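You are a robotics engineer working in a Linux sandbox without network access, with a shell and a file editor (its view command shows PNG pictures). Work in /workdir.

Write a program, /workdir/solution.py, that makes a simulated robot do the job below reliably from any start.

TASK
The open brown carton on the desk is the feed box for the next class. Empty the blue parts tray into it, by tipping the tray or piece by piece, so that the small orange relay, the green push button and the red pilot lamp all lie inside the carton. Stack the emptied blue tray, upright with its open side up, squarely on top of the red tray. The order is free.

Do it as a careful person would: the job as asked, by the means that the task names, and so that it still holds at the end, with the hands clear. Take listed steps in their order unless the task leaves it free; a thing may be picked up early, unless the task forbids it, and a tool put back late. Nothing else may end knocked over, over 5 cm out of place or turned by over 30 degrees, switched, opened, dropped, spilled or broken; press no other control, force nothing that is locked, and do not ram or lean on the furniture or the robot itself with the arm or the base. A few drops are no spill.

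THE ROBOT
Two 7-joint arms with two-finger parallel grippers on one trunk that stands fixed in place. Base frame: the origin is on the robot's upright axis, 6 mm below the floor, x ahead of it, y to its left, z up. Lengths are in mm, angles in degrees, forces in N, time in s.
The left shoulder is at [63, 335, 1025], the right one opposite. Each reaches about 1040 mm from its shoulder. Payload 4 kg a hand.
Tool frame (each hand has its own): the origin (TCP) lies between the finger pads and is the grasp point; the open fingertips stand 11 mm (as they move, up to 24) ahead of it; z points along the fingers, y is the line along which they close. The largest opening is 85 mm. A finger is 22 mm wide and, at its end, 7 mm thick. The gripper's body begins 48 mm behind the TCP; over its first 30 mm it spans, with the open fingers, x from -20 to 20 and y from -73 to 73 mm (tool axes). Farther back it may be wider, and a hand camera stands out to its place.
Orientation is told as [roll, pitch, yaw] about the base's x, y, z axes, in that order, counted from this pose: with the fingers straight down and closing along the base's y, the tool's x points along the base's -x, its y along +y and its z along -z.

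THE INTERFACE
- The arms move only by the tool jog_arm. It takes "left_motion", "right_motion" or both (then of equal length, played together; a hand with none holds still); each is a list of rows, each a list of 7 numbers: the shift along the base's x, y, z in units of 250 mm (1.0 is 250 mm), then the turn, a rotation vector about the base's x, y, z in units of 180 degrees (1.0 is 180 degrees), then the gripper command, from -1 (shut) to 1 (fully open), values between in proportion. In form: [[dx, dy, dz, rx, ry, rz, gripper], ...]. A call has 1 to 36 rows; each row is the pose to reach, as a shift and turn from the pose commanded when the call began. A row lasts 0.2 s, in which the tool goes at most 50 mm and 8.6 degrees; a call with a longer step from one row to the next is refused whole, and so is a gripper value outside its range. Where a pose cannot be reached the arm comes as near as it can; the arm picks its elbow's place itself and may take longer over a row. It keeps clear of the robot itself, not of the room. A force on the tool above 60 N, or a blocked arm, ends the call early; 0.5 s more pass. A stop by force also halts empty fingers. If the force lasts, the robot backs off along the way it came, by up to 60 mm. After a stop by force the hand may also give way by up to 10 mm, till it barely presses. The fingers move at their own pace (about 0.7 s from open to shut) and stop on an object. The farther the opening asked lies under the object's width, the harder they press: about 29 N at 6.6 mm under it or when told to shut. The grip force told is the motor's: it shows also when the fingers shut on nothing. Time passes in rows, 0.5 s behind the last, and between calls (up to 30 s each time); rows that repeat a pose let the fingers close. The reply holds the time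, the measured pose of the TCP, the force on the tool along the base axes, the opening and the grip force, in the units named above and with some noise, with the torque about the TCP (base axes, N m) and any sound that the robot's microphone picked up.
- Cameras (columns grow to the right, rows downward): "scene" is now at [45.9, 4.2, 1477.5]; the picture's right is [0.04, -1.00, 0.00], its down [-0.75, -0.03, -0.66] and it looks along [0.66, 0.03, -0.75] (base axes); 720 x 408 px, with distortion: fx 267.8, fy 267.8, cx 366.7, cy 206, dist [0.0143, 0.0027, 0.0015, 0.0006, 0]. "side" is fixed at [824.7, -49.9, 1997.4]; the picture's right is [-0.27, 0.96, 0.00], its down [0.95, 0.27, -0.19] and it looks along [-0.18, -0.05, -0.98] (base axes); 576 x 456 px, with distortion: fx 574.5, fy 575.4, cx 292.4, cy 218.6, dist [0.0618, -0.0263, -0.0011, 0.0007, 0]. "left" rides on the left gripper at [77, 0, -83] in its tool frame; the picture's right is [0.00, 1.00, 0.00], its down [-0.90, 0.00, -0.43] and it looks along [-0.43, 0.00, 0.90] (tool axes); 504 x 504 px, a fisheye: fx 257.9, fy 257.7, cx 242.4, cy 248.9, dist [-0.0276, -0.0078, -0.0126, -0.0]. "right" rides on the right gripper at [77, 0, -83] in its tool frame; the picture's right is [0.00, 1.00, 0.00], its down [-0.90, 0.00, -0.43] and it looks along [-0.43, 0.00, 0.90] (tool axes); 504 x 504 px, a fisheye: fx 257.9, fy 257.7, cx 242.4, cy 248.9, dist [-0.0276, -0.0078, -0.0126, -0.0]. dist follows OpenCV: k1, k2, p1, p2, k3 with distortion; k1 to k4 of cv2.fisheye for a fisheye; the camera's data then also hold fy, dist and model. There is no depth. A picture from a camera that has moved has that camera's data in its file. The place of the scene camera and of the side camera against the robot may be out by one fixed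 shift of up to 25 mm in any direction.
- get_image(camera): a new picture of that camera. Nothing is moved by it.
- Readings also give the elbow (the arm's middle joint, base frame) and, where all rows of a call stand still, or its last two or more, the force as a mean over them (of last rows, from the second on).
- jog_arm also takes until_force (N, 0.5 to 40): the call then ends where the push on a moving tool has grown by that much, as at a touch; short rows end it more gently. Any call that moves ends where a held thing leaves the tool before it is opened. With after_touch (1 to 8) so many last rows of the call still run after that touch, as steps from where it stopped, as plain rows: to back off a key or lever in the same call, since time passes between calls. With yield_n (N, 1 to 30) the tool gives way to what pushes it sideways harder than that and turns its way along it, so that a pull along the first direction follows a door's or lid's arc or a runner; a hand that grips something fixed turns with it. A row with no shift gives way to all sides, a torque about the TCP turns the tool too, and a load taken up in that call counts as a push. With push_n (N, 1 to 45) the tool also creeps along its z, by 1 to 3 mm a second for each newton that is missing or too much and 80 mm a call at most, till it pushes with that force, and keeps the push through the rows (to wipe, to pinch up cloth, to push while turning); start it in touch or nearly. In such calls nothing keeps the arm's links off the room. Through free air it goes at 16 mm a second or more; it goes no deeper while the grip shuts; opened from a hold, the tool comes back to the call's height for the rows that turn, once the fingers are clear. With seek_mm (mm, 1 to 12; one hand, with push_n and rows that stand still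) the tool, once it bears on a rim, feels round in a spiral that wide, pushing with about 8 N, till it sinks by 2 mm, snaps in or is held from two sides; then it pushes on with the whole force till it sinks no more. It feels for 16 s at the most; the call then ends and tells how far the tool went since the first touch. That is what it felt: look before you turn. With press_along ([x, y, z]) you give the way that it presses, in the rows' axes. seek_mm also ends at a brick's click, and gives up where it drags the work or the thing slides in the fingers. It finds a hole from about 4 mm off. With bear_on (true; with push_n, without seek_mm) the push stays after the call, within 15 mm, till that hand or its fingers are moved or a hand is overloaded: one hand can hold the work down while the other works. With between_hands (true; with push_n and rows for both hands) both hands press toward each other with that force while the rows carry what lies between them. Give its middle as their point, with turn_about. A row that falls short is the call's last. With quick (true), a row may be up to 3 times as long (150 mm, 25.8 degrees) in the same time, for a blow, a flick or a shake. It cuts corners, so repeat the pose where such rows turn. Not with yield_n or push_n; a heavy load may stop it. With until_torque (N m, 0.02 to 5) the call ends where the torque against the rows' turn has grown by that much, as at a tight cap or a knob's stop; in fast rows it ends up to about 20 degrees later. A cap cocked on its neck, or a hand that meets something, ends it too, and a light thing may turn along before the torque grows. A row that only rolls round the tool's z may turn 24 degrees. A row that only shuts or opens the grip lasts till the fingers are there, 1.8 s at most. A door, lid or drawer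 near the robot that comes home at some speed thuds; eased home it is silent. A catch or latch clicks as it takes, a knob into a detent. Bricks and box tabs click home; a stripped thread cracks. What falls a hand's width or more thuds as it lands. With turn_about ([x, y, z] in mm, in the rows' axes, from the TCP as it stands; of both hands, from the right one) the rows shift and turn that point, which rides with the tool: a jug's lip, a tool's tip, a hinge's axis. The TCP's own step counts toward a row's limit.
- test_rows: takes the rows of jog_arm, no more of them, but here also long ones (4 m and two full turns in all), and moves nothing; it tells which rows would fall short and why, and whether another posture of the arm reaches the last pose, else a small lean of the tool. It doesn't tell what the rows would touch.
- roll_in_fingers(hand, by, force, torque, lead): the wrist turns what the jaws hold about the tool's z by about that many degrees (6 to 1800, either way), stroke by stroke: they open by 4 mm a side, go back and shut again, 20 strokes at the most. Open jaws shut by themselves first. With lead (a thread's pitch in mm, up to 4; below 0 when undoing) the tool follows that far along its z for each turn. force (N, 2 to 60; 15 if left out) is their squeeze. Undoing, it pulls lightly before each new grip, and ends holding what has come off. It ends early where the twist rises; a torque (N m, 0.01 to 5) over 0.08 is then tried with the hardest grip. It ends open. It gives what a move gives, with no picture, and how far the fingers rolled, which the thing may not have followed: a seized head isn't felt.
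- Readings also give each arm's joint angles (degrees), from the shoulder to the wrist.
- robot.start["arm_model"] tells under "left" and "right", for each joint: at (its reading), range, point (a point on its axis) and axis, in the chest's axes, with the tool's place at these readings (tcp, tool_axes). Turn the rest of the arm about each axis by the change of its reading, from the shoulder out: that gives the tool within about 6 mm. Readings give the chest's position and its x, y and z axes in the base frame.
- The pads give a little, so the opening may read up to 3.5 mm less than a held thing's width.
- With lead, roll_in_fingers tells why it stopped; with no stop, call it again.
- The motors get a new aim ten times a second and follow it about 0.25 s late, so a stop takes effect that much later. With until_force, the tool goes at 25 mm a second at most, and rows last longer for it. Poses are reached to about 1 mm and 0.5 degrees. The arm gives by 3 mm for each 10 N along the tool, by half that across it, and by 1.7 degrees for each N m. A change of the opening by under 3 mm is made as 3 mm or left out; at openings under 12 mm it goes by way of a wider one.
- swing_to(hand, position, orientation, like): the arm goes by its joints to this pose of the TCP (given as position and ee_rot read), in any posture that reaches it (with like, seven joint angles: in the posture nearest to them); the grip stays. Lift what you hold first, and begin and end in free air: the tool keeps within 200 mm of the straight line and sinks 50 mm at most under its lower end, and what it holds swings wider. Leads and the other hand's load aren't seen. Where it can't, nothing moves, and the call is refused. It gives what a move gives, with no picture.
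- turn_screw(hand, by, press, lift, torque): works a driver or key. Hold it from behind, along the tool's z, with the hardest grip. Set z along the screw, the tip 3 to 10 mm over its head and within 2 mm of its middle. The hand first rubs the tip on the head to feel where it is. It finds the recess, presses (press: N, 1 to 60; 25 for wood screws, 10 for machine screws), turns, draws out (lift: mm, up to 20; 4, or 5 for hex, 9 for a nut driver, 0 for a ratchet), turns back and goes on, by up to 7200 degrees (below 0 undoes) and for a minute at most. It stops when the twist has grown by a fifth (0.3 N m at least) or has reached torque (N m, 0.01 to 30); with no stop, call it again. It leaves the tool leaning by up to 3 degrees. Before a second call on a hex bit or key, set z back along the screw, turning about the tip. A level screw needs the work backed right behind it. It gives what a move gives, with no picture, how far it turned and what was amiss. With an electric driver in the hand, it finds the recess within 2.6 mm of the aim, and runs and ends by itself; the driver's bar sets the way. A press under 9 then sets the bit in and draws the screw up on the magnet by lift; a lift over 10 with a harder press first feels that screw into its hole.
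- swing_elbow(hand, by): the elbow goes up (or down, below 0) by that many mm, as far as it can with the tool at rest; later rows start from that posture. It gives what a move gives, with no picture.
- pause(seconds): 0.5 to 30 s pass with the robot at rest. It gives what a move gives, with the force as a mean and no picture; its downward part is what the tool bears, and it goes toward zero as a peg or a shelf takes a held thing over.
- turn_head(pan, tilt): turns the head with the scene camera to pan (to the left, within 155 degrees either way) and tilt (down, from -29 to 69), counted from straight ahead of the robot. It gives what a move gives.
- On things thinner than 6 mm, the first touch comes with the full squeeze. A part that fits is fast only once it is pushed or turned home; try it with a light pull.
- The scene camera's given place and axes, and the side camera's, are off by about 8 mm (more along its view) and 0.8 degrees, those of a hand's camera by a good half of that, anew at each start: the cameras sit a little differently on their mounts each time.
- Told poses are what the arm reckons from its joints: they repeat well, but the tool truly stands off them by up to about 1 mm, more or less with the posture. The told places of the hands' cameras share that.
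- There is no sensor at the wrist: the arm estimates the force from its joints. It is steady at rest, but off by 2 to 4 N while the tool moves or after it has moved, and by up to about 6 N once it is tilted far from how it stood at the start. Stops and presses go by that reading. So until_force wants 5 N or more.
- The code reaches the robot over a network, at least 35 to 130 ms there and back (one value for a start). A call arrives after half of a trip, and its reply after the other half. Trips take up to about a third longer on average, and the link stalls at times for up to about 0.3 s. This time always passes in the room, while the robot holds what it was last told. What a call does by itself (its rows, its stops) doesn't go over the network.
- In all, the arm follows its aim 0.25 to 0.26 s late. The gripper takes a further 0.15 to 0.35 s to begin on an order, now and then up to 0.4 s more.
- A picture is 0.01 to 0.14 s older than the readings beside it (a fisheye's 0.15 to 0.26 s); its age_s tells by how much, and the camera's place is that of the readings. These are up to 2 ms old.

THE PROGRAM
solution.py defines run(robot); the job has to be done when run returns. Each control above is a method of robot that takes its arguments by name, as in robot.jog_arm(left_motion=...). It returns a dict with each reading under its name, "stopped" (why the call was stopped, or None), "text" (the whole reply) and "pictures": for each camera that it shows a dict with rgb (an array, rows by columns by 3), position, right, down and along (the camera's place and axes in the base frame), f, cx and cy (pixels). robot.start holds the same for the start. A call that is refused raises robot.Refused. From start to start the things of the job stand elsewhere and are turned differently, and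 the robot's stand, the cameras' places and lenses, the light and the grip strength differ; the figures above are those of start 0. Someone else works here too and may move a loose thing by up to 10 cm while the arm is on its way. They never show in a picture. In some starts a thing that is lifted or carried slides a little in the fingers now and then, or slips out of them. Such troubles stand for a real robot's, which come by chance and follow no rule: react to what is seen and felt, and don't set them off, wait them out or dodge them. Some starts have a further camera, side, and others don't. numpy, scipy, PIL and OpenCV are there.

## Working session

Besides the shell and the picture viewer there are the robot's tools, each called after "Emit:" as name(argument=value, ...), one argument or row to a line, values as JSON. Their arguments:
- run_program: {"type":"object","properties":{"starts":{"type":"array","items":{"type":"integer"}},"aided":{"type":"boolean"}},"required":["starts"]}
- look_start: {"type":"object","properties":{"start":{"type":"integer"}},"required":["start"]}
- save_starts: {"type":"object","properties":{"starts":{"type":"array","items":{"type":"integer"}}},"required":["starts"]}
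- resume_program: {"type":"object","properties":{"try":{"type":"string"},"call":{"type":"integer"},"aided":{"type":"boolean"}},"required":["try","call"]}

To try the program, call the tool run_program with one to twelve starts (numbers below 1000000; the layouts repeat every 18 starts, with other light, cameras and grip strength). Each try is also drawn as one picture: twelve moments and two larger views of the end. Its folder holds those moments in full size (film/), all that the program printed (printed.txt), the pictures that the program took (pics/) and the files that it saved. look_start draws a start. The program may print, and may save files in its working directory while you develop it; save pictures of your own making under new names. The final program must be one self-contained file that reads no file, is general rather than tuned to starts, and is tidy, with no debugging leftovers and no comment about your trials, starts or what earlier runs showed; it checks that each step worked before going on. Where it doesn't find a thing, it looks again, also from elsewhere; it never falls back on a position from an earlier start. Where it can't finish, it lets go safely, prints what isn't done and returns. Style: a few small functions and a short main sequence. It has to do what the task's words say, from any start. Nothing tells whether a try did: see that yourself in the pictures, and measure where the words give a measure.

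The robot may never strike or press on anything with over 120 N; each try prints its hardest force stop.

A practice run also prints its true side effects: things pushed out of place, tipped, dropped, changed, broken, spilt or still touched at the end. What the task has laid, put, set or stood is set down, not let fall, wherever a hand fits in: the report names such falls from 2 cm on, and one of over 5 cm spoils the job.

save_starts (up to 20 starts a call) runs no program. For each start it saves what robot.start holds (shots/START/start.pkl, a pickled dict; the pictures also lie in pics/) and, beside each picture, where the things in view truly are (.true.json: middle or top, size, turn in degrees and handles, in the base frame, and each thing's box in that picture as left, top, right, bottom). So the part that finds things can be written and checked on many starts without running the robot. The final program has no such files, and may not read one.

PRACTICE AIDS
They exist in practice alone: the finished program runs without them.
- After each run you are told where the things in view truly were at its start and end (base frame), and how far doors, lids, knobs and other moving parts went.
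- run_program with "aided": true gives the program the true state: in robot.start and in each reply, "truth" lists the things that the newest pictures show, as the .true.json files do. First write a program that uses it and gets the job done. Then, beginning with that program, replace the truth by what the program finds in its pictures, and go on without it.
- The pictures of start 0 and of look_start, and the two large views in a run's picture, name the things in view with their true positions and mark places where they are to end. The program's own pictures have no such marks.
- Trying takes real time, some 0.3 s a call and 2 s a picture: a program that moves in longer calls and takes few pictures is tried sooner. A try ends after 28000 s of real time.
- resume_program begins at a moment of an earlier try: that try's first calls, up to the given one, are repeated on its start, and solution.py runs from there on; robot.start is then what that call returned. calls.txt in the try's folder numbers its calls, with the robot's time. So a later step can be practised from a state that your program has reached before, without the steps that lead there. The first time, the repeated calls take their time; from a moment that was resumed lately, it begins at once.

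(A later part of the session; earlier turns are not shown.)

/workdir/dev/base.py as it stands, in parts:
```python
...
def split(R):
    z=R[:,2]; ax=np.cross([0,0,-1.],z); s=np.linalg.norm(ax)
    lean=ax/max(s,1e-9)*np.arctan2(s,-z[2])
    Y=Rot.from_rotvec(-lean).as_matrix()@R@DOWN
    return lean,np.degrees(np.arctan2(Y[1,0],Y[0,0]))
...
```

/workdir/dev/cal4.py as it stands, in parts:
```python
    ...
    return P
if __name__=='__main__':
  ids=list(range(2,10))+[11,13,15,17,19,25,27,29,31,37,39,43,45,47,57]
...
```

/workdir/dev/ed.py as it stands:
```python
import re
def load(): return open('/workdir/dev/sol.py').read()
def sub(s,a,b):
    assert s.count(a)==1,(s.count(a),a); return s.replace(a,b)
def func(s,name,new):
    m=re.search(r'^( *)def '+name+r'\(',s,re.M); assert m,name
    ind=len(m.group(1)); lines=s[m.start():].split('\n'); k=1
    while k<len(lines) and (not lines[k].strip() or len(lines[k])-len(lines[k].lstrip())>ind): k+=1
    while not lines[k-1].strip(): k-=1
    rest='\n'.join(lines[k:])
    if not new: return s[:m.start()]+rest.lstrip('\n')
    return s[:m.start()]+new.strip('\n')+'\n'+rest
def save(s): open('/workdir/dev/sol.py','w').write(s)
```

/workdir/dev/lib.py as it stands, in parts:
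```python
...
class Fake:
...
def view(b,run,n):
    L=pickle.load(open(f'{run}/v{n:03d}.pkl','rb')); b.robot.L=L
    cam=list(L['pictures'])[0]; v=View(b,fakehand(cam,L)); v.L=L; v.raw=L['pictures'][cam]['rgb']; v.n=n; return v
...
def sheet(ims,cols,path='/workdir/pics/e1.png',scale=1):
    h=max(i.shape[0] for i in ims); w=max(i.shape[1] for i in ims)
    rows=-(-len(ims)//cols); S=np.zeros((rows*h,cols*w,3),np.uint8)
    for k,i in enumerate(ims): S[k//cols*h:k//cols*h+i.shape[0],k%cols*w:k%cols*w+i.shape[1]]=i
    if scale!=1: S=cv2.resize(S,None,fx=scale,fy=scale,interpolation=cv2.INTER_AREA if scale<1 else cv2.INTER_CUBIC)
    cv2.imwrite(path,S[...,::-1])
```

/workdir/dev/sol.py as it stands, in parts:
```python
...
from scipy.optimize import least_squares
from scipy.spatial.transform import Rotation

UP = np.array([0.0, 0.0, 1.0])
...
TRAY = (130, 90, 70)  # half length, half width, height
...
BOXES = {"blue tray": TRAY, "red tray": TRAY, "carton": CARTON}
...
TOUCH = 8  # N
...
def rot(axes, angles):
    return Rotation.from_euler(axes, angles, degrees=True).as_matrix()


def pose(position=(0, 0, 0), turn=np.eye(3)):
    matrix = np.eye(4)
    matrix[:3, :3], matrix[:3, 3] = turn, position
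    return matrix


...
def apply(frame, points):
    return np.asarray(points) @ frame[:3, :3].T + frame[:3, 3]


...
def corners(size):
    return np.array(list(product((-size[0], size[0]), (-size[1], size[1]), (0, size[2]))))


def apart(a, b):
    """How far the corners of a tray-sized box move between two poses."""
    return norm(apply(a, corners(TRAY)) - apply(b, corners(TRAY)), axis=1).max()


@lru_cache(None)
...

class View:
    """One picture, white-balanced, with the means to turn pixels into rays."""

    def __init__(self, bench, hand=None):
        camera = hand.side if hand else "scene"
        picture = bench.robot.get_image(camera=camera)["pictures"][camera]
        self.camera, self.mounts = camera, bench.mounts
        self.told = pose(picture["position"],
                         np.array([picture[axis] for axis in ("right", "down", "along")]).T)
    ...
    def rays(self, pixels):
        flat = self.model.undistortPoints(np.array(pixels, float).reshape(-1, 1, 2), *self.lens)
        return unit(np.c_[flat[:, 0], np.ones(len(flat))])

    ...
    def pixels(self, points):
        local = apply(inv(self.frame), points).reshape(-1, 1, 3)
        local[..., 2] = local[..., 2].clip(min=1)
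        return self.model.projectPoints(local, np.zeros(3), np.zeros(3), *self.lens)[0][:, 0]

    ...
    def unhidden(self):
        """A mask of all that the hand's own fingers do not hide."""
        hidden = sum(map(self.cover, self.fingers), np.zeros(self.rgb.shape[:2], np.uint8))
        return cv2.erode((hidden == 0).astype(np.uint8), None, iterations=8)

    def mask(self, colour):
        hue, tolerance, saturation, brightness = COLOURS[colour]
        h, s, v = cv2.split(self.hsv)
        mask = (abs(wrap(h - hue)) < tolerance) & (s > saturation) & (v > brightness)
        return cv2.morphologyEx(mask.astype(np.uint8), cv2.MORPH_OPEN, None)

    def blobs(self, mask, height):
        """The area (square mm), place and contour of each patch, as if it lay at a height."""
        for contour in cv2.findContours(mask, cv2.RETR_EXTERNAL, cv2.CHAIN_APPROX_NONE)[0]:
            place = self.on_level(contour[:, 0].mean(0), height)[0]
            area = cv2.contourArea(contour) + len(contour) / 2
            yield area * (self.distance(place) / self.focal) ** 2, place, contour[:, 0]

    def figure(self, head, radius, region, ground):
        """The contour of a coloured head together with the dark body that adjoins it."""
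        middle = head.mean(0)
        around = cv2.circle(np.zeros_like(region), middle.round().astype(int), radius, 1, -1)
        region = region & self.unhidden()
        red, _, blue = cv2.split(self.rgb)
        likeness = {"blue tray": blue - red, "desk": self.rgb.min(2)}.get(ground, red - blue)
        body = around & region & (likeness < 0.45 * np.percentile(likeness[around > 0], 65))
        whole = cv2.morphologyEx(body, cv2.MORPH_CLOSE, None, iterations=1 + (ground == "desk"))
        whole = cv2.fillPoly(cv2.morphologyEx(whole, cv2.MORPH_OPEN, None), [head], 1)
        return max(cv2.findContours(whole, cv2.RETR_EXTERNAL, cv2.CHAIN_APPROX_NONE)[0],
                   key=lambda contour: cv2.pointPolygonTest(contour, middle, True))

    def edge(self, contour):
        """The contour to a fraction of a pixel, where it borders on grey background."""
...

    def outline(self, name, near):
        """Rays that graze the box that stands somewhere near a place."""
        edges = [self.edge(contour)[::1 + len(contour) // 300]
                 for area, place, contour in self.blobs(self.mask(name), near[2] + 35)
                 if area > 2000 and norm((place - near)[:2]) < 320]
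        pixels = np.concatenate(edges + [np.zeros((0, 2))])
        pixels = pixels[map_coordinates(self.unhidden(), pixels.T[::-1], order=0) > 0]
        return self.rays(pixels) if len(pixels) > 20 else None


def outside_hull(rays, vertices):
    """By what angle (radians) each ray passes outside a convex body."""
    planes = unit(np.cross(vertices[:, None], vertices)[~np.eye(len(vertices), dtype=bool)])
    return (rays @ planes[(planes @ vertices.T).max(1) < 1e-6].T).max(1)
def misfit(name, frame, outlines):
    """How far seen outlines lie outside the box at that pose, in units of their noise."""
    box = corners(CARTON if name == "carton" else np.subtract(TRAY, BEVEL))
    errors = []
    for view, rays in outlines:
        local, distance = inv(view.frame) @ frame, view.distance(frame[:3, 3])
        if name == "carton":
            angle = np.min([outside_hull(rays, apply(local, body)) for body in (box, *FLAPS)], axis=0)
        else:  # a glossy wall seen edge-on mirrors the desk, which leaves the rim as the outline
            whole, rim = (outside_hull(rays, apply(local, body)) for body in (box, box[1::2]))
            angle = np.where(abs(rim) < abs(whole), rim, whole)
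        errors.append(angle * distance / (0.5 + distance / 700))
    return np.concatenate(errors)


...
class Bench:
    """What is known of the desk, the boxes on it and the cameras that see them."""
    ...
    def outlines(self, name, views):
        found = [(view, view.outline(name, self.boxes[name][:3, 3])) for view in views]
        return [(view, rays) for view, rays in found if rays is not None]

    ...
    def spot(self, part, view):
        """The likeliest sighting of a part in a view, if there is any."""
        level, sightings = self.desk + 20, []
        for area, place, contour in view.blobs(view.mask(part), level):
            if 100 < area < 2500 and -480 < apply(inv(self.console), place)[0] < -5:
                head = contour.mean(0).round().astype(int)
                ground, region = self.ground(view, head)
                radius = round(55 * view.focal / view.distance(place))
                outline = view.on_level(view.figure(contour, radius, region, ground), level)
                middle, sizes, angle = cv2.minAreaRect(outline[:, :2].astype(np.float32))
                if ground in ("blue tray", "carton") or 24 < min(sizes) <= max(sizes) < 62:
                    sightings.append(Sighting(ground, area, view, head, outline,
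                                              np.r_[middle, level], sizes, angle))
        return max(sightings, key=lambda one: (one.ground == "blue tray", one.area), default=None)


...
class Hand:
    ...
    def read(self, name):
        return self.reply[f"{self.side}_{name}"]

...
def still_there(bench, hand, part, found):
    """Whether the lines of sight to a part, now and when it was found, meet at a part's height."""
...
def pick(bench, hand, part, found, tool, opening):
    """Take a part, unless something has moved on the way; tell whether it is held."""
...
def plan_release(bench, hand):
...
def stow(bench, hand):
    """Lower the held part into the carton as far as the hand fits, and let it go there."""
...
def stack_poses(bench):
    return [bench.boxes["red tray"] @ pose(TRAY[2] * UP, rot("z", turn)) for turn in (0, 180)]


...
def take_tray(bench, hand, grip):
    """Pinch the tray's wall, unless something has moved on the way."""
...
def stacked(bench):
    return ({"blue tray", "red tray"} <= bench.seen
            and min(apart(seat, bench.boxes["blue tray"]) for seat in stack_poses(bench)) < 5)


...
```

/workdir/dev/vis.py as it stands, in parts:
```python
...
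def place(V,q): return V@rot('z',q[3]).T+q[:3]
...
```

View /workdir/runs/010_start2/film.png

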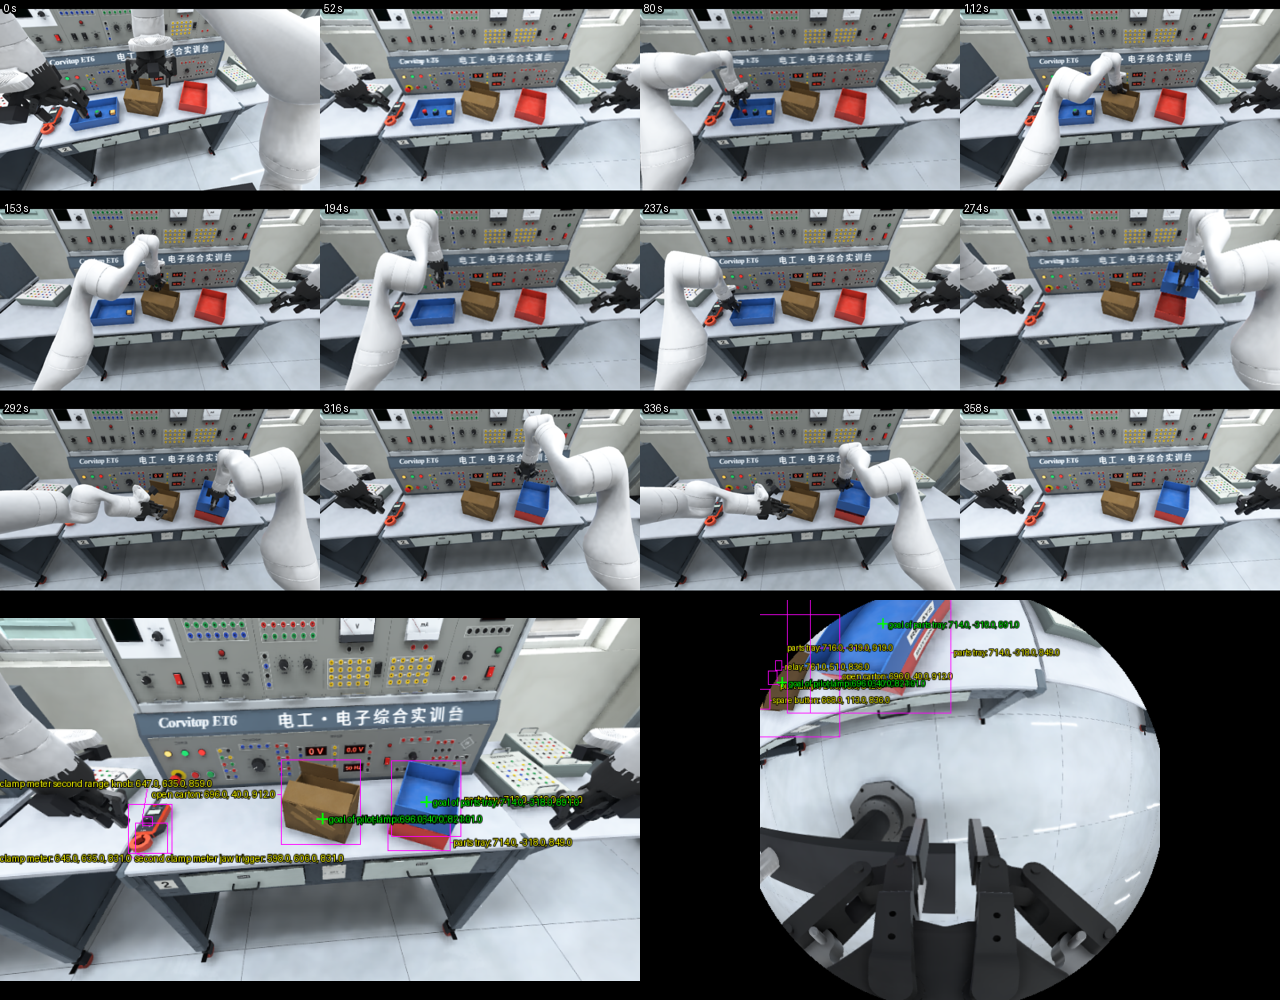

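```bash
cd /workdir/runs; for r in 010_start0 010_start1 010_start2; do echo == $r; grep -E '^[a-z]|STOP|NOTE|mounts|console' $r/log.txt | grep -vE '^(still_there.*True|stow.*True|pick.*True|find_part)' | cut -c1-200; grep -B1 mounts $r/log.txt | head -1 | cut -c1-200; done
```

```text
== 010_start0
  mounts (-8.8 -7.4 -6.2|-0.1 -0.0 0.1) (-0.5 2.5 -4.3|-0.5 -0.2 -0.1) (-1.5 -1.0 2.2|-0.3 0.3 0.2)
  console (956.7 -100.6 814.2|0.0 0.0 -6.0) 962
survey -> None 10s
plan_pick left lamp S(blue tray a591 [759.9 258.6] [32. 32.] 85) -> [(758.1 256.1 858.7|0.0 18.0 -125.2) 51.54] 0s
plan_release left -> (680.7 -111.6 929.3|-24.0 0.0 16.2) 6s
plan_pick left button S(blue tray a422 [752.9 188.6] [36. 30.] 79) -> [(745.2 190.1 848.6|0.0 27.0 168.9) 55.54] 0s
plan_release left -> (680.5 -112.2 929.3|-24.0 -0.0 16.6) 0s
plan_pick left relay S(blue tray a792 [743.6  95.1] [49. 33.] 82) -> [(739.5 95.6 852.6|-12.0 0.0 81.8) 52.74] 0s
plan_release left -> (680.1 -111.6 929.3|-24.0 -0.0 16.4) 0s
stacked -> False 0s
plan_grip -> [right (-128.0 -8.5 61.5|0.0 45.0 90.0)] 0s
take_tray right (-128.0 -8.5 61.5|0.0 45.0 90.0) -> True 2s
set_on_red right left (706.5 -448.3 884.2|0.0 -0.0 2.2) -> None 1s
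set_on_red right left (707.1 -448.5 884.2|0.0 -0.0 2.1) -> None 1s
   #154 t300 R set_on_red/feel [580.9, -463.2, 945.8] o 3.9 q [11, 39, 2, 88, 49, 68, -123] STOP stopped in row 5 (right hand): the force on the tool changed by as much as was asked; the commanded pos
set_on_red right left (707.2 -448.4 884.2|0.0 -0.0 2.1) -> None 6s
stacked -> True 0s
cpu 38.901710901
  look [] None b(753.3 189.2 814.2|-0.0 -0.0 84.3) 1/1.00/0.00 c(704.6 -119.5 814.2|0.0 0.0 91.5) 1/1.00/0.00 r(707.2 -448.5 814.2|0.0 -0.0 1.9) 1/1.00/0.00
== 010_start1
  mounts (8.1 -13.6 9.2|0.6 0.1 0.0) (-2.2 -0.2 2.8|0.3 -0.1 -0.1) (3.0 1.7 0.9|-0.6 -0.1 0.1)
  console (944.8 -99.3 810.2|0.0 0.0 -6.0) 950
survey -> None 10s
plan_pick left lamp S(blue tray a635 [703.5 273.5] [32. 31.] 85) -> [(702.6 272.2 855.0|0.0 9.0 -124.7) 52.20] 0s
plan_release left -> (747.4 -56.1 921.4|23.3 6.0 -106.0) 8s
plan_pick left button S(blue tray a472 [695.2 203.7] [36. 30.] 85) -> [(693.5 203.9 845.4|-6.0 0.0 84.7) 50.08] 0s
plan_release left -> (747.4 -56.0 921.4|23.3 6.0 -106.0) 0s
plan_pick left relay S(blue tray a832 [686.6 114.3] [40. 32.] 82) -> [(684.9 114.5 845.5|6.0 -0.0 -97.7) 52.44] 0s
plan_release left -> (747.5 -56.0 921.4|23.3 6.0 -106.0) 0s
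stacked -> False 0s
plan_grip -> [right (7.1 88.0 60.3|0.0 36.0 180.0)] 0s
take_tray right (7.1 88.0 60.3|0.0 36.0 180.0) -> True 2s
   #142 t281 R set_on_red/feel [525.7, -445.0, 940.1] o 4.1 q [-39, 42, -11, 77, -25, 82, 129] STOP stopped in row 5 (right hand): the force on the tool changed by as much as was asked; the commanded 
set_on_red right left (614.8 -449.6 880.2|-0.0 -0.0 90.9) -> None 9s
stacked -> True 0s
cpu 42.060240569
  look [] None b(696.5 204.3 810.2|-0.0 0.0 83.9) 1/1.00/0.00 c(689.2 -63.4 810.2|-0.0 0.0 -17.0) 1/1.00/0.00 r(614.9 -449.4 810.2|-0.0 -0.0 90.9) 1/1.00/0.00
== 010_start2
  mounts (-16.0 0.3 -17.2|-0.4 -0.0 0.3) (0.4 6.5 1.5|-0.6 0.4 -0.2) (2.0 1.6 -0.2|-0.0 0.1 0.0)
  console (910.2 83.6 813.6|0.0 0.0 5.2) 914
survey -> None 12s
plan_pick left lamp S(blue tray a605 [643.1 423.4] [31. 32.] 10) -> [(643.1 423.4 858.6|0.0 0.0 70.0) 51.13] 0s
plan_release left -> (741.4 56.2 917.4|-0.0 16.0 160.6) 8s
plan_pick left button S(blue tray a424 [649.2 353. ] [28. 36.] 2) -> [(649.2 353.0 845.6|0.0 0.0 92.4) 48.36] 0s
plan_release left -> (741.5 56.1 917.4|-0.0 16.0 160.6) 0s
plan_pick left relay S(blue tray a812 [657.  258.6] [33. 50.] 5) -> [(657.0 258.6 845.6|0.0 0.0 -84.7) 53.39] 0s
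plan_release left -> (741.5 56.1 917.4|-0.0 16.0 160.6) 0s
stacked -> False 0s
plan_grip -> [left (128.0 -1.9 58.1|0.0 9.0 90.0)] 0s
take_tray left (128.0 -1.9 58.1|0.0 9.0 90.0) -> True 1s
plan_grip left -> [right (-128.0 0.0 58.0|0.0 0.0 90.0)] 0s
take_tray right (-128.0 0.0 58.0|0.0 0.0 90.0) -> True 1s
   #157 t296 R set_on_red/feel [598.0, -270.3, 940.7] o 4.0 q [29, 40, 43, 77, -27, 72, -97] STOP stopped in row 6 (right hand): the force on the tool changed by as much as was asked; the commanded po
set_on_red right left (714.9 -317.2 883.6|0.0 -0.0 -22.0) -> None 3s
stacked -> False 0s
plan_grip -> [right (3.7 88.0 58.6|0.0 18.0 180.0)] 0s
take_tray right (3.7 88.0 58.6|0.0 18.0 180.0) -> True 1s
   #192 t342 R set_on_red/feel [752.8, -238.7, 944.1] o 4.0 q [24, 50, 30, 55, -14, 64, -25] STOP stopped in row 5 (right hand): the force on the tool changed by as much as was asked; the commanded po
set_on_red right left (714.5 -318.6 883.6|0.0 -0.0 -22.5) -> None 2s
stacked -> True 0s
cpu 42.787047898
  look [] None b(648.5 354.1 813.6|0.0 -0.0 95.0) 1/1.00/0.00 c(696.0 40.2 813.6|-0.0 0.0 -110.0) 1/1.00/0.00 r(715.0 -317.5 813.6|0.0 -0.0 -22.1) 1/1.00/0.00
```

```bash
cd /workdir/runs; for r in 010_start0 010_start2; do echo == $r; sed -n '/^plan_grip/,$p' $r/log.txt | sed -E 's/ c\([^)]*\) [0-9./]*//; s/STOP.*/STOP/' | cut -c1-170 | head -78; done
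```

```text
== 010_start0
plan_grip -> [right (-128.0 -8.5 61.5|0.0 45.0 90.0)] 0s
   #112 t226 R take_tray/move [546.3, 81.4, 1079.6] o 26.0 q [48, 31, -16, 76, 56, 65, -88]
  look [v57 v58] 2.31 b(753.5 187.9 814.2|-0.0 -0.0 84.4) 445/0.88/0.00 r(707.7 -450.0 814.2|0.0 -0.0 2.0) 237/0.73/0.13
   #115 t234 R take_tray/feel [671.5, 67.6, 952.7] o 26.0 q [41, 46, -11, 72, 61, 49, -90]
   #116 t237 R take_tray/feel [706.5, 64.4, 917.9] o 26.0 q [39, 51, -11, 68, 63, 47, -89]
  look [v59 v60] 1.97 b(754.3 186.5 814.2|-0.0 -0.0 84.6) 369/0.84/0.00 r(707.7 -450.0 814.2|0.0 -0.0 2.0) 1/1.00/0.00
   #119 t242 R take_tray/feel [750.4, 58.6, 875.8] o 26.0 q [37, 58, -9, 63, 64, 43, -88]
  look [v61 v62] 2.78 b(755.3 186.5 814.2|-0.0 -0.0 84.5) 354/0.82/0.00 r(706.5 -448.3 814.2|0.0 -0.0 2.2) 130/0.58/0.02
   #122 t245 R take_tray/grip [750.4, 58.6, 875.8] o 3.9 q [37, 58, -9, 63, 64, 43, -88]
take_tray right (-128.0 -8.5 61.5|0.0 45.0 90.0) -> True 2s
   #123 t253 R stack_tray/carry_tray [589.1, -417.6, 1103.2] o 3.9 q [11, 29, -3, 72, 43, 85, -99]
   #124 t255 R stack_tray/carry_tray [579.2, -462.1, 1100.2] o 3.9 q [10, 30, 1, 72, 44, 86, -104]
   #125 t259 L set_on_red/move [450.0, 57.8, 1079.6] o 49.6 q [21, 3, 12, 123, -76, 44, 108]
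      TRUE parts tray 707.0 -446.0 1073.0 2.0 1
  look [v63 v64 v65] 316.91 b(704.9 -448.0 1037.6|0.2 1.0 2.3) 306/0.91/0.02 r(707.1 -448.5 814.2|-0.0 0.0 -177.9) 357/0.64/0.25
   #129 t264 L park/move [400.1, 449.7, 1130.2] o 49.6 q [1, -1, 24, 93, -3, 79, 23]
set_on_red right left (706.5 -448.3 884.2|0.0 -0.0 2.2) -> None 1s
   #130 t266 R stack_tray/carry_tray [580.5, -461.5, 1100.2] o 3.9 q [10, 30, 1, 73, 45, 85, -105]
   #131 t270 L set_on_red/move [449.6, 58.1, 1079.0] o 49.6 q [25, 3, 17, 124, -76, 44, 110]
      TRUE parts tray 709.0 -446.0 1076.0 2.0 0
  look [v66 v67 v68] 316.39 b(707.2 -448.2 1039.8|-0.0 -0.2 2.2) 312/0.87/0.03 r(707.2 -448.4 814.2|0.0 -0.0 2.1) 353/0.63/0.26
   #135 t276 L park/move [399.9, 449.9, 1130.5] o 49.6 q [5, -2, 27, 93, -3, 79, 23]
set_on_red right left (707.1 -448.5 884.2|0.0 -0.0 2.1) -> None 1s
   #136 t278 R stack_tray/carry_tray [580.4, -461.6, 1099.2] o 3.9 q [10, 30, 1, 73, 45, 85, -105]
   #137 t282 L set_on_red/move [451.1, 58.2, 1078.8] o 49.6 q [22, 4, 13, 123, -75, 44, 108]
      TRUE parts tray 709.0 -446.0 1075.0 2.0 0
  look [v69 v70 v71] 0.72 b(707.4 -448.5 1039.0|-0.1 -0.3 2.2) 313/0.86/0.04 r(706.9 -448.3 814.2|0.0 -0.0 2.1) 353/0.65/0.25
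   #141 t287 R set_on_red/feel [580.1, -460.9, 1025.5] o 3.9 q [10, 34, 0, 81, 46, 78, -113]
      TRUE parts tray 708.0 -445.0 1000.0 2.0 0
  look [v72 v73 v74] 2.90 b(705.9 -446.6 965.2|0.3 0.6 2.4) 423/0.78/0.06 r(707.2 -448.8 814.2|0.0 -0.0 2.0) 287/0.58/0.31
   #145 t292 R set_on_red/feel [580.7, -462.5, 963.1] o 3.9 q [10, 38, 1, 86, 48, 71, -121]
      TRUE parts tray 709.0 -448.0 939.0 2.0 0
  look [v75 v76 v77] 1.91 b(707.6 -449.5 904.6|0.6 -0.0 1.5) 340/0.69/0.06 r(707.2 -448.8 814.2|0.0 -0.0 2.0) 331/0.47/0.30
   #149 t295 R set_on_red/feel [580.5, -461.9, 949.2] o 3.9 q [11, 39, 2, 88, 49, 69, -123]
      TRUE parts tray 709.0 -446.0 925.0 2.0 1
  look [v78 v79 v80] 1.37 b(706.9 -448.1 890.8|0.0 0.3 1.8) 320/0.65/0.11 r(707.2 -448.8 814.2|0.0 -0.0 2.0) 259/0.53/0.31
   #153 t298 R set_on_red/feel [580.9, -463.2, 946.5] o 3.9 q [11, 39, 2, 88, 49, 68, -123]
   #154 t300 R set_on_red/feel [580.9, -463.2, 945.8] o 3.9 q [11, 39, 2, 88, 49, 68, -123] STOP
   #155 t302 R release_tray/grip [581.0, -463.1, 945.9] o 26.0 q [11, 39, 2, 88, 49, 68, -123]
   #156 t304 R release_tray/move [577.6, -420.3, 987.4] o 26.0 q [15, 36, 1, 84, 46, 76, -121]
   #157 t306 R release_tray/withdraw [572.1, -325.7, 1079.0] o 26.0 q [24, 35, 0, 69, 42, 94, -116]
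      TRUE parts tray 709.0 -447.0 921.0 2.0 0
  look [v81 v82 v83] 7.25 b(708.4 -447.0 885.6|0.6 0.6 2.2) 365/0.88/0.03 r(707.2 -448.8 814.2|0.0 -0.0 2.0) 283/0.50/0.29
   #161 t311 L park/move [399.7, 450.0, 1130.2] o 49.6 q [2, -1, 25, 93, -4, 79, 23]
set_on_red right left (707.2 -448.4 884.2|0.0 -0.0 2.1) -> None 6s
   #162 t313 L park/move [400.4, 450.2, 1129.5] o 49.6 q [2, -1, 24, 93, -3, 79, 23]
   #163 t317 R park/move [399.6, -449.4, 1130.5] o 26.0 q [-21, -1, 2, 93, -4, 78, 23]
  look [v84] 2.63 b(706.8 -446.4 885.1|0.5 0.4 2.5) 108/0.92/0.02 r(706.6 -448.7 814.2|0.0 -0.0 2.0) 85/0.94/0.04
stacked -> True 0s
cpu 38.901710901
== 010_start2
plan_grip -> [left (128.0 -1.9 58.1|0.0 9.0 90.0)] 0s
   #112 t224 L take_tray/move [606.4, 479.8, 1078.2] o 25.6 q [4, 32, 39, 64, -23, 83, 26]
  look [v57 v58] 1.67 b(648.8 353.9 813.6|0.0 -0.0 95.1) 459/0.95/0.00 r(714.8 -317.9 813.6|0.0 -0.0 -22.2) 240/0.99/0.00
   #115 t232 L take_tray/feel [629.3, 481.2, 931.2] o 25.6 q [4, 40, 36, 78, -28, 62, 30]
  look [v59 v60] 1.44 b(649.1 352.9 813.6|0.0 -0.0 94.9) 430/0.96/0.00 r(714.9 -317.8 813.6|0.0 -0.0 -22.2) 238/0.99/0.00
   #118 t237 L take_tray/feel [640.6, 480.7, 871.9] o 25.6 q [3, 45, 34, 79, -31, 56, 33]
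  look [v61 v62] 0.54 b(649.6 352.9 813.6|0.0 -0.0 94.9) 252/0.94/0.00 r(714.9 -317.8 813.6|0.0 -0.0 -22.2) 237/0.99/0.00
   #121 t239 L take_tray/grip [640.6, 480.7, 872.1] o 4.0 q [3, 45, 34, 79, -32, 56, 33]
take_tray left (128.0 -1.9 58.1|0.0 9.0 90.0) -> True 1s
   #122 t246 L stack_tray/carry_tray [589.6, 128.1, 1097.0] o 4.0 q [42, 32, 39, 60, -18, 86, -10]
      TRUE parts tray 589.0 0.0 1073.0 91.0 1
  look [v63 v64] 4.61 b(589.4 0.1 1037.5|0.1 -0.6 90.3) 120/0.94/0.01 r(714.5 -317.8 813.6|0.0 -0.0 -22.3) 276/0.99/0.00
plan_grip left -> [right (-128.0 0.0 58.0|0.0 0.0 90.0)] 0s
   #125 t250 R take_tray/move [572.0, -136.2, 1173.5] o 25.9 q [26, 38, 20, 28, -13, 115, -16]
  look [v65 v66] 3.07 b(589.5 1.0 1037.0|0.2 -0.9 91.0) 180/0.94/0.02 r(714.9 -317.0 813.6|0.0 -0.0 -22.1) 451/0.99/0.00
   #128 t253 R take_tray/feel [590.6, -129.0, 1154.3] o 25.9 q [25, 41, 19, 26, -14, 114, -16]
  look [v67 v68] 0.69 b(589.4 0.9 1036.7|0.1 -0.7 91.0) 165/0.93/0.01 r(714.9 -317.1 813.6|0.0 -0.0 -22.0) 434/0.99/0.00
   #131 t257 R take_tray/feel [591.5, -128.2, 1093.5] o 25.9 q [28, 37, 19, 46, -12, 98, -13]
  look [v69 v70] 1.57 b(590.2 1.3 1036.5|0.2 -1.1 91.1) 155/0.93/0.01 r(714.9 -317.2 813.6|0.0 -0.0 -22.0) 422/0.99/0.00
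   #134 t260 R take_tray/grip [591.5, -127.9, 1093.2] o 4.0 q [28, 37, 19, 46, -12, 98, -13]
take_tray right (-128.0 0.0 58.0|0.0 0.0 90.0) -> True 1s
   #135 t262 L release_tray/grip [589.6, 128.0, 1097.0] o 25.9 q [42, 32, 39, 60, -18, 86, -10]
   #136 t263 L release_tray/move [580.7, 128.3, 1155.9] o 25.9 q [40, 31, 39, 49, -18, 96, -11]
   #137 t265 L release_tray/withdraw [580.7, 128.3, 1155.7] o 25.9 q [40, 31, 39, 49, -18, 96, -11]
   #138 t268 L park/move [399.0, 449.4, 1130.4] o 25.9 q [27, -3, 48, 94, -2, 79, 22]
   #139 t274 R stack_tray/carry_tray [596.0, -269.0, 1096.0] o 4.0 q [26, 36, 44, 54, -24, 98, -103]
   #140 t279 L set_on_red/move [450.2, 31.6, 1078.3] o 25.9 q [76, -1, 54, 128, -84, 24, 103]
      TRUE parts tray 715.0 -317.0 1073.0 -22.0 1
  look [v71 v72 v73] 3.65 b(714.3 -317.2 1039.1|-0.3 0.9 -21.9) 339/0.87/0.04 r(716.3 -318.3 813.6|0.0 -0.0 -22.1) 328/0.98/0.00
   #144 t284 R set_on_red/feel [597.4, -269.8, 1018.9] o 4.0 q [29, 37, 45, 68, -25, 84, -100]
      TRUE parts tray 716.0 -318.0 998.0 -22.0 0
  look [v74 v75 v76] 1.15 b(716.4 -318.6 964.2|0.1 0.4 -22.3) 258/0.90/0.02 r(716.3 -318.5 813.6|0.0 -0.0 -22.2) 240/0.97/0.00
   #148 t289 R set_on_red/feel [596.8, -269.8, 957.4] o 4.0 q [30, 39, 44, 77, -26, 74, -99]
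      TRUE parts tray 715.0 -319.0 938.0 -22.0 1
  look [v77 v78 v79] 1.62 b(715.6 -318.8 904.3|0.0 -0.5 -22.3) 248/0.84/0.04 r(716.0 -318.9 813.6|0.0 -0.0 -22.3) 186/0.98/0.00
   #152 t292 R set_on_red/feel [597.5, -270.1, 944.0] o 4.0 q [30, 40, 43, 77, -27, 73, -98]
      TRUE parts tray 716.0 -319.0 924.0 -22.0 0
  look [v80 v81 v82] 0.92 b(716.1 -319.1 889.5|-0.1 -0.2 -22.3) 225/0.83/0.04 r(716.0 -318.7 813.6|0.0 -0.0 -22.2) 178/0.98/0.00
   #156 t294 R set_on_red/feel [597.4, -270.3, 942.8] o 4.0 q [29, 40, 43, 77, -27, 73, -98]
   #157 t296 R set_on_red/feel [598.0, -270.3, 940.7] o 4.0 q [29, 40, 43, 77, -27, 72, -97] STOP
   #158 t298 R release_tray/grip [598.0, -270.3, 940.8] o 25.9 q [29, 40, 43, 77, -27, 72, -97]
   #159 t299 R release_tray/move [597.3, -270.7, 1000.5] o 25.9 q [29, 37, 44, 70, -25, 81, -100]
   #160 t301 R release_tray/withdraw [596.3, -270.5, 1078.1] o 25.9 q [27, 35, 44, 58, -24, 94, -102]
      TRUE parts tray 717.0 -318.0 919.0 -22.0 0
  look [v83 v84 v85] 7.88 b(716.9 -317.0 884.5|0.5 0.2 -21.6) 461/0.92/0.02 r(716.5 -318.9 813.6|0.0 -0.0 -22.1) 266/0.98/0.00
   #164 t306 L park/move [399.3, 449.4, 1130.4] o 25.9 q [21, -2, 43, 94, -2, 79, 22]
set_on_red right left (714.9 -317.2 883.6|0.0 -0.0 -22.0) -> None 3s
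   #165 t308 L park/move [400.4, 450.8, 1129.4] o 25.9 q [21, -2, 43, 94, -2, 79, 22]
   #166 t312 R park/move [400.0, -449.7, 1130.0] o 25.9 q [12, -2, 34, 94, -3, 79, 22]
  look [v86] 2.70 b(717.1 -316.5 883.6|0.7 -0.3 -21.5) 180/0.95/0.00 r(714.6 -318.6 813.6|0.0 -0.0 -22.5) 90/1.00/0.00
stacked -> False 0s
plan_grip -> [right (3.7 88.0 58.6|0.0 18.0 180.0)] 0s
   #168 t316 R take_tray/move [710.0, -221.8, 1079.0] o 25.9 q [26, 40, 30, 48, -12, 79, -26]
  look [v87 v88] 2.21 b(717.6 -317.1 884.0|-0.0 -0.1 -21.7) 338/0.97/0.00 r(714.4 -318.6 813.6|0.0 -0.0 -22.5) 89/1.00/0.00
   #171 t321 R take_tray/feel [734.1, -230.4, 1000.5] o 25.9 q [26, 44, 30, 56, -14, 67, -24]
  look [v89 v90] 2.13 b(717.9 -316.6 885.1|0.4 0.0 -21.8) 347/0.97/0.00 r(714.4 -318.6 813.6|0.0 -0.0 -22.5) 89/1.00/0.00
   #174 t325 R take_tray/feel [753.9, -236.8, 944.0] o 25.9 q [24, 49, 29, 56, -15, 63, -24]
  look [v91 v92] 0.48 b(718.0 -316.8 885.2|0.4 0.1 -21.7) 294/0.83/0.00 r(714.5 -318.6 813.6|0.0 -0.0 -22.5) 89/1.00/0.00
   #177 t328 R take_tray/grip [754.0, -236.8, 944.0] o 4.0 q [24, 49, 29, 56, -15, 63, -24]
take_tray right (3.7 88.0 58.6|0.0 18.0 180.0) -> True 1s
   #178 t329 R stack_tray/carry_tray [752.0, -238.5, 961.7] o 4.0 q [24, 48, 30, 54, -14, 66, -24]
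   #179 t333 L set_on_red/move [450.4, 97.6, 1079.2] o 25.9 q [47, -1, 43, 128, -75, 42, 108]
      TRUE parts tray 714.0 -319.0 937.0 -22.0 0
  look [v93 v94 v95] 2.80 b(715.9 -318.0 902.4|0.6 0.0 -22.3) 357/0.84/0.01 r(716.2 -319.1 813.6|0.0 -0.0 -22.1) 259/0.98/0.00
   #183 t336 R set_on_red/feel [752.5, -238.6, 962.2] o 4.0 q [24, 49, 30, 53, -14, 66, -25]
      TRUE parts tray 715.0 -319.0 937.0 -22.0 0
  look [v96 v97 v98] 0.54 b(715.9 -317.9 903.1|0.4 0.2 -22.2) 353/0.85/0.01 r(716.2 -319.1 813.6|0.0 -0.0 -22.1) 262/0.98/0.00
   #187 t338 R set_on_red/feel [752.6, -239.6, 948.8] o 4.0 q [24, 49, 30, 55, -14, 64, -24]
      TRUE parts tray 715.0 -320.0 925.0 -22.0 1
      TRUE parts tray 715.0 -321.0 925.0 -22.0 1
  look [v99 v100 v101] 0.56 b(716.7 -320.1 890.4|-0.1 -0.2 -21.8) 348/0.84/0.01 r(716.4 -319.2 813.6|0.0 -0.0 -22.1) 251/0.98/0.00
   #191 t341 R set_on_red/feel [752.1, -238.9, 945.8] o 4.0 q [24, 49, 30, 55, -14, 64, -25]
   #192 t342 R set_on_red/feel [752.8, -238.7, 944.1] o 4.0 q [24, 50, 30, 55, -14, 64, -25] STOP
   #193 t344 R release_tray/grip [752.8, -238.7, 944.1] o 25.9 q [24, 49, 29, 55, -14, 64, -24]
   #194 t346 R release_tray/move [735.2, -231.2, 1001.0] o 25.9 q [25, 45, 30, 53, -12, 70, -25]
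   #195 t348 R release_tray/withdraw [712.6, -220.6, 1078.0] o 25.9 q [26, 41, 30, 46, -11, 81, -27]
      TRUE parts tray 716.0 -319.0 919.0 -22.0 0
  look [v102 v103 v104] 7.55 b(717.0 -317.9 884.9|0.7 -0.0 -21.8) 426/0.96/0.02 r(716.2 -319.1 813.6|0.0 -0.0 -22.1) 245/0.99/0.00
```

```bash
cd /workdir/dev; cat > ov.py <<'E'
# overlay outlines for logged looks:  ov.py rundir cols n...
from lib import *
import re
run='/workdir/runs/'+sys.argv[1]; cols=int(sys.argv[2]); b=Bench(Fake())
log=open(run+'/log.txt').read().split('\n')
def P(t): x=list(map(float,re.split('[ |]',t))); return pose(x[:3],rot('xyz',x[3:]))
def state(n):
    for l in log:
        if l.startswith('  mounts'): b.mounts.update(zip(b.mounts,map(P,re.findall(r'\(([^)]*)\)',l))))
        if l.startswith('  console'): b.console=P(re.findall(r'\(([^)]*)\)',l)[0])
        if l.startswith('  look'):
            for k,t in re.findall(r' ([bcr])\(([^)]*)\)',l): b.boxes[{x[0]:x for x in BOXES}[k]]=P(t)
            b.desk=b.boxes['carton'][2,3]
            ids=list(map(int,re.findall(r'v(\d+)',l)))
            if ids and max(ids)>=n: return
if __name__=='__main__':
  ims=[]
  for n in map(int,sys.argv[3:]):
    state(n); v=view(b,run,n); im=v.raw.copy()
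    if not os.environ.get('RAW'):
      for name in BOXES:
        for _,r in b.outlines(name,[v]):
            e=misfit(name,b.boxes[name],[(v,r)])
            for p,x in zip(v.pixels(apply(v.frame,r*100)),e): cv2.circle(im,p.round().astype(int),1,(0,255,0) if abs(x)<2 else (255,0,255) if x>0 else (255,255,0),-1)
    if v.camera=='scene': im=im[:,108:612].copy()
    cv2.putText(im,str(n),(5,22),0,0.7,(255,255,0),2); ims.append(im[:420])
  sheet(ims,cols,scale=float(os.environ.get('S',1)))
E
python ov.py 010_start0 3 69 70 71 78 79 80
```

```text
(no output)
```

View /workdir/pics/e1.png

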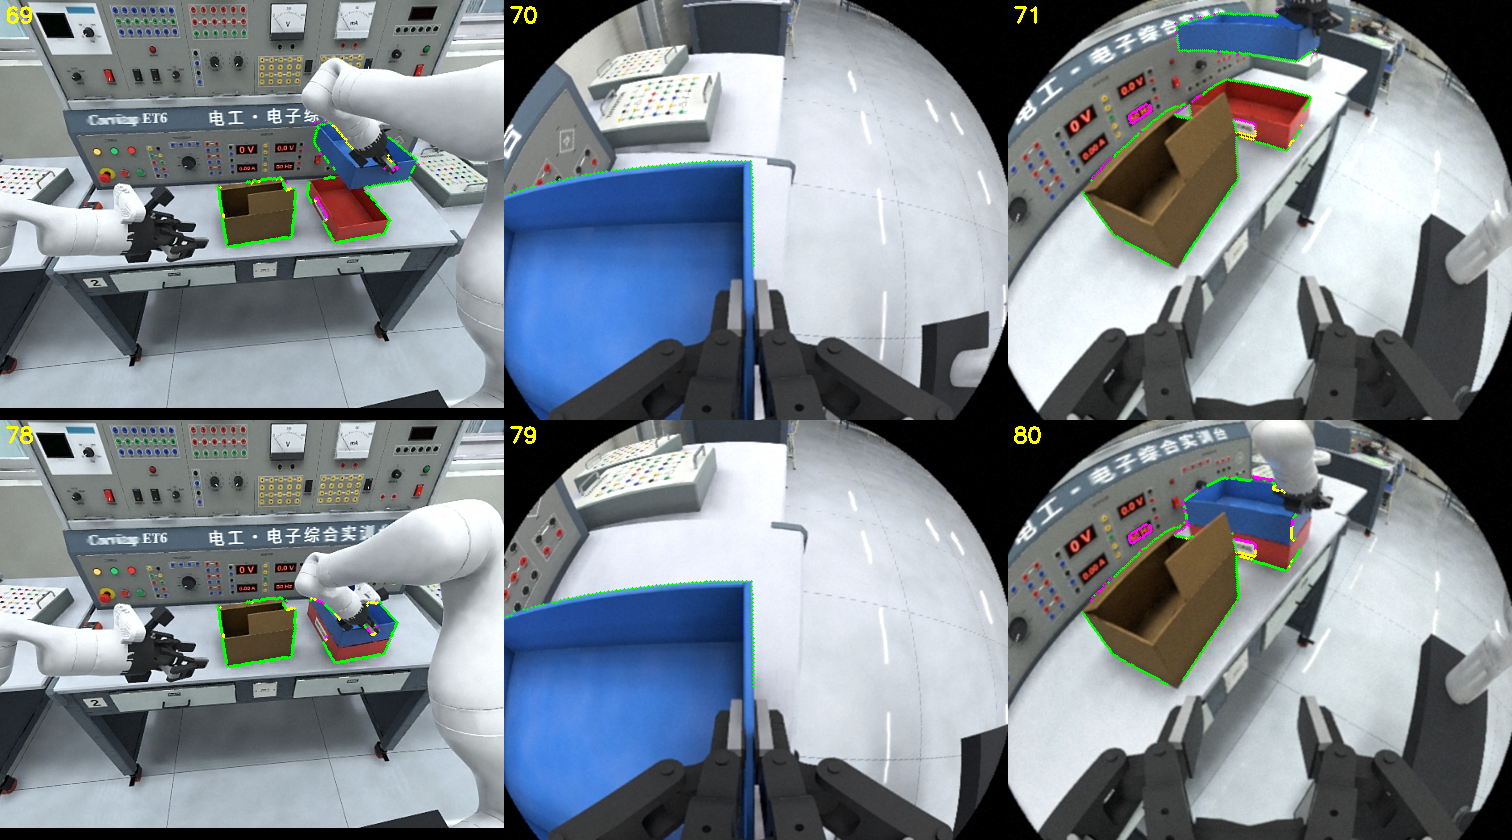

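```bash
cd /workdir/dev; cat > e5.py <<'E'
from ed import *
s=load()
s=sub(s,"np.where(abs(rim) < abs(whole), rim, whole)","np.where(abs(rim) < np.minimum(abs(whole), 2 / view.focal), rim, whole)")
s=func(s,'outline','''
    def outline(self, name, near):
        """Rays that graze the box that stands somewhere near a place."""
        local = apply(inv(self.frame), near + BOXES[name][2] / 2 * UP)
        patches = [contour for contour in contours(self.mask(name))
                   if norm(self.rays(contour.mean(0)) * norm(local) - local) < 280]
        areas = [cv2.contourArea(contour) * (norm(local) / self.focal) ** 2 for contour in patches]
        edges = [self.edge(contour)[::1 + len(contour) // 300]
                 for contour, area in zip(patches, areas) if area > max(3500, 0.2 * max(areas))]
        pixels = np.concatenate(edges + [np.zeros((0, 2))])
        pixels = pixels[map_coordinates(self.unhidden(), pixels.T[::-1], order=0) > 0]
        return self.rays(pixels) if len(pixels) > 20 else None
''')
s=sub(s,"for contour in cv2.findContours(mask, cv2.RETR_EXTERNAL, cv2.CHAIN_APPROX_NONE)[0]:","for contour in contours(mask):")
s=sub(s,"contour[:, 0].mean(0)","contour.mean(0)"); s=sub(s,"place, contour[:, 0]","place, contour")
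s=sub(s,'''max(cv2.findContours(whole, cv2.RETR_EXTERNAL, cv2.CHAIN_APPROX_NONE)[0],
                   key=''','''max(contours(whole), key=''')
s=sub(s,'''class View:''','''def contours(mask):
    return [found[:, 0] for found in cv2.findContours(mask, cv2.RETR_EXTERNAL, cv2.CHAIN_APPROX_NONE)[0]]


class View:''')
s=func(s,'apart','''
def apart(a, b):
    """How far the corners of a tray-sized box at one pose lie from its corners at another."""
    return cdist(apply(a, corners(TRAY)), apply(b, corners(TRAY))).min(1).max()
''')
s=sub(s,"from scipy.spatial.transform","from scipy.spatial.distance import cdist\nfrom scipy.spatial.transform")
s=sub(s,"for seat in stack_poses(bench)) < 5","for seat in stack_poses(bench)) < 6")
save(s)
E
python e5.py; cat sol.py tail.py > ../solution.py; python ov.py 010_start0 3 69 70 71 78 79 80
cat > sm.sh <<'E'
#!/bin/bash
cd /workdir/runs
for r in "$@"; do echo == $r; grep -E '^[a-z]|STOP|NOTE' $r/log.txt | grep -vE '^(still_there.*True|stow.*True|pick.*True|find_part|plan_pick|plan_release.*\||survey|take_tray.*True|cpu|set_on_red)' | sed -E 's/STOP stopped in row [0-9]+ \([a-z]+ hand\): the force on the tool changed[^[]*/TOUCH /' | cut -c1-220; done
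E
chmod +x sm.sh
```

```text
(no output)
```

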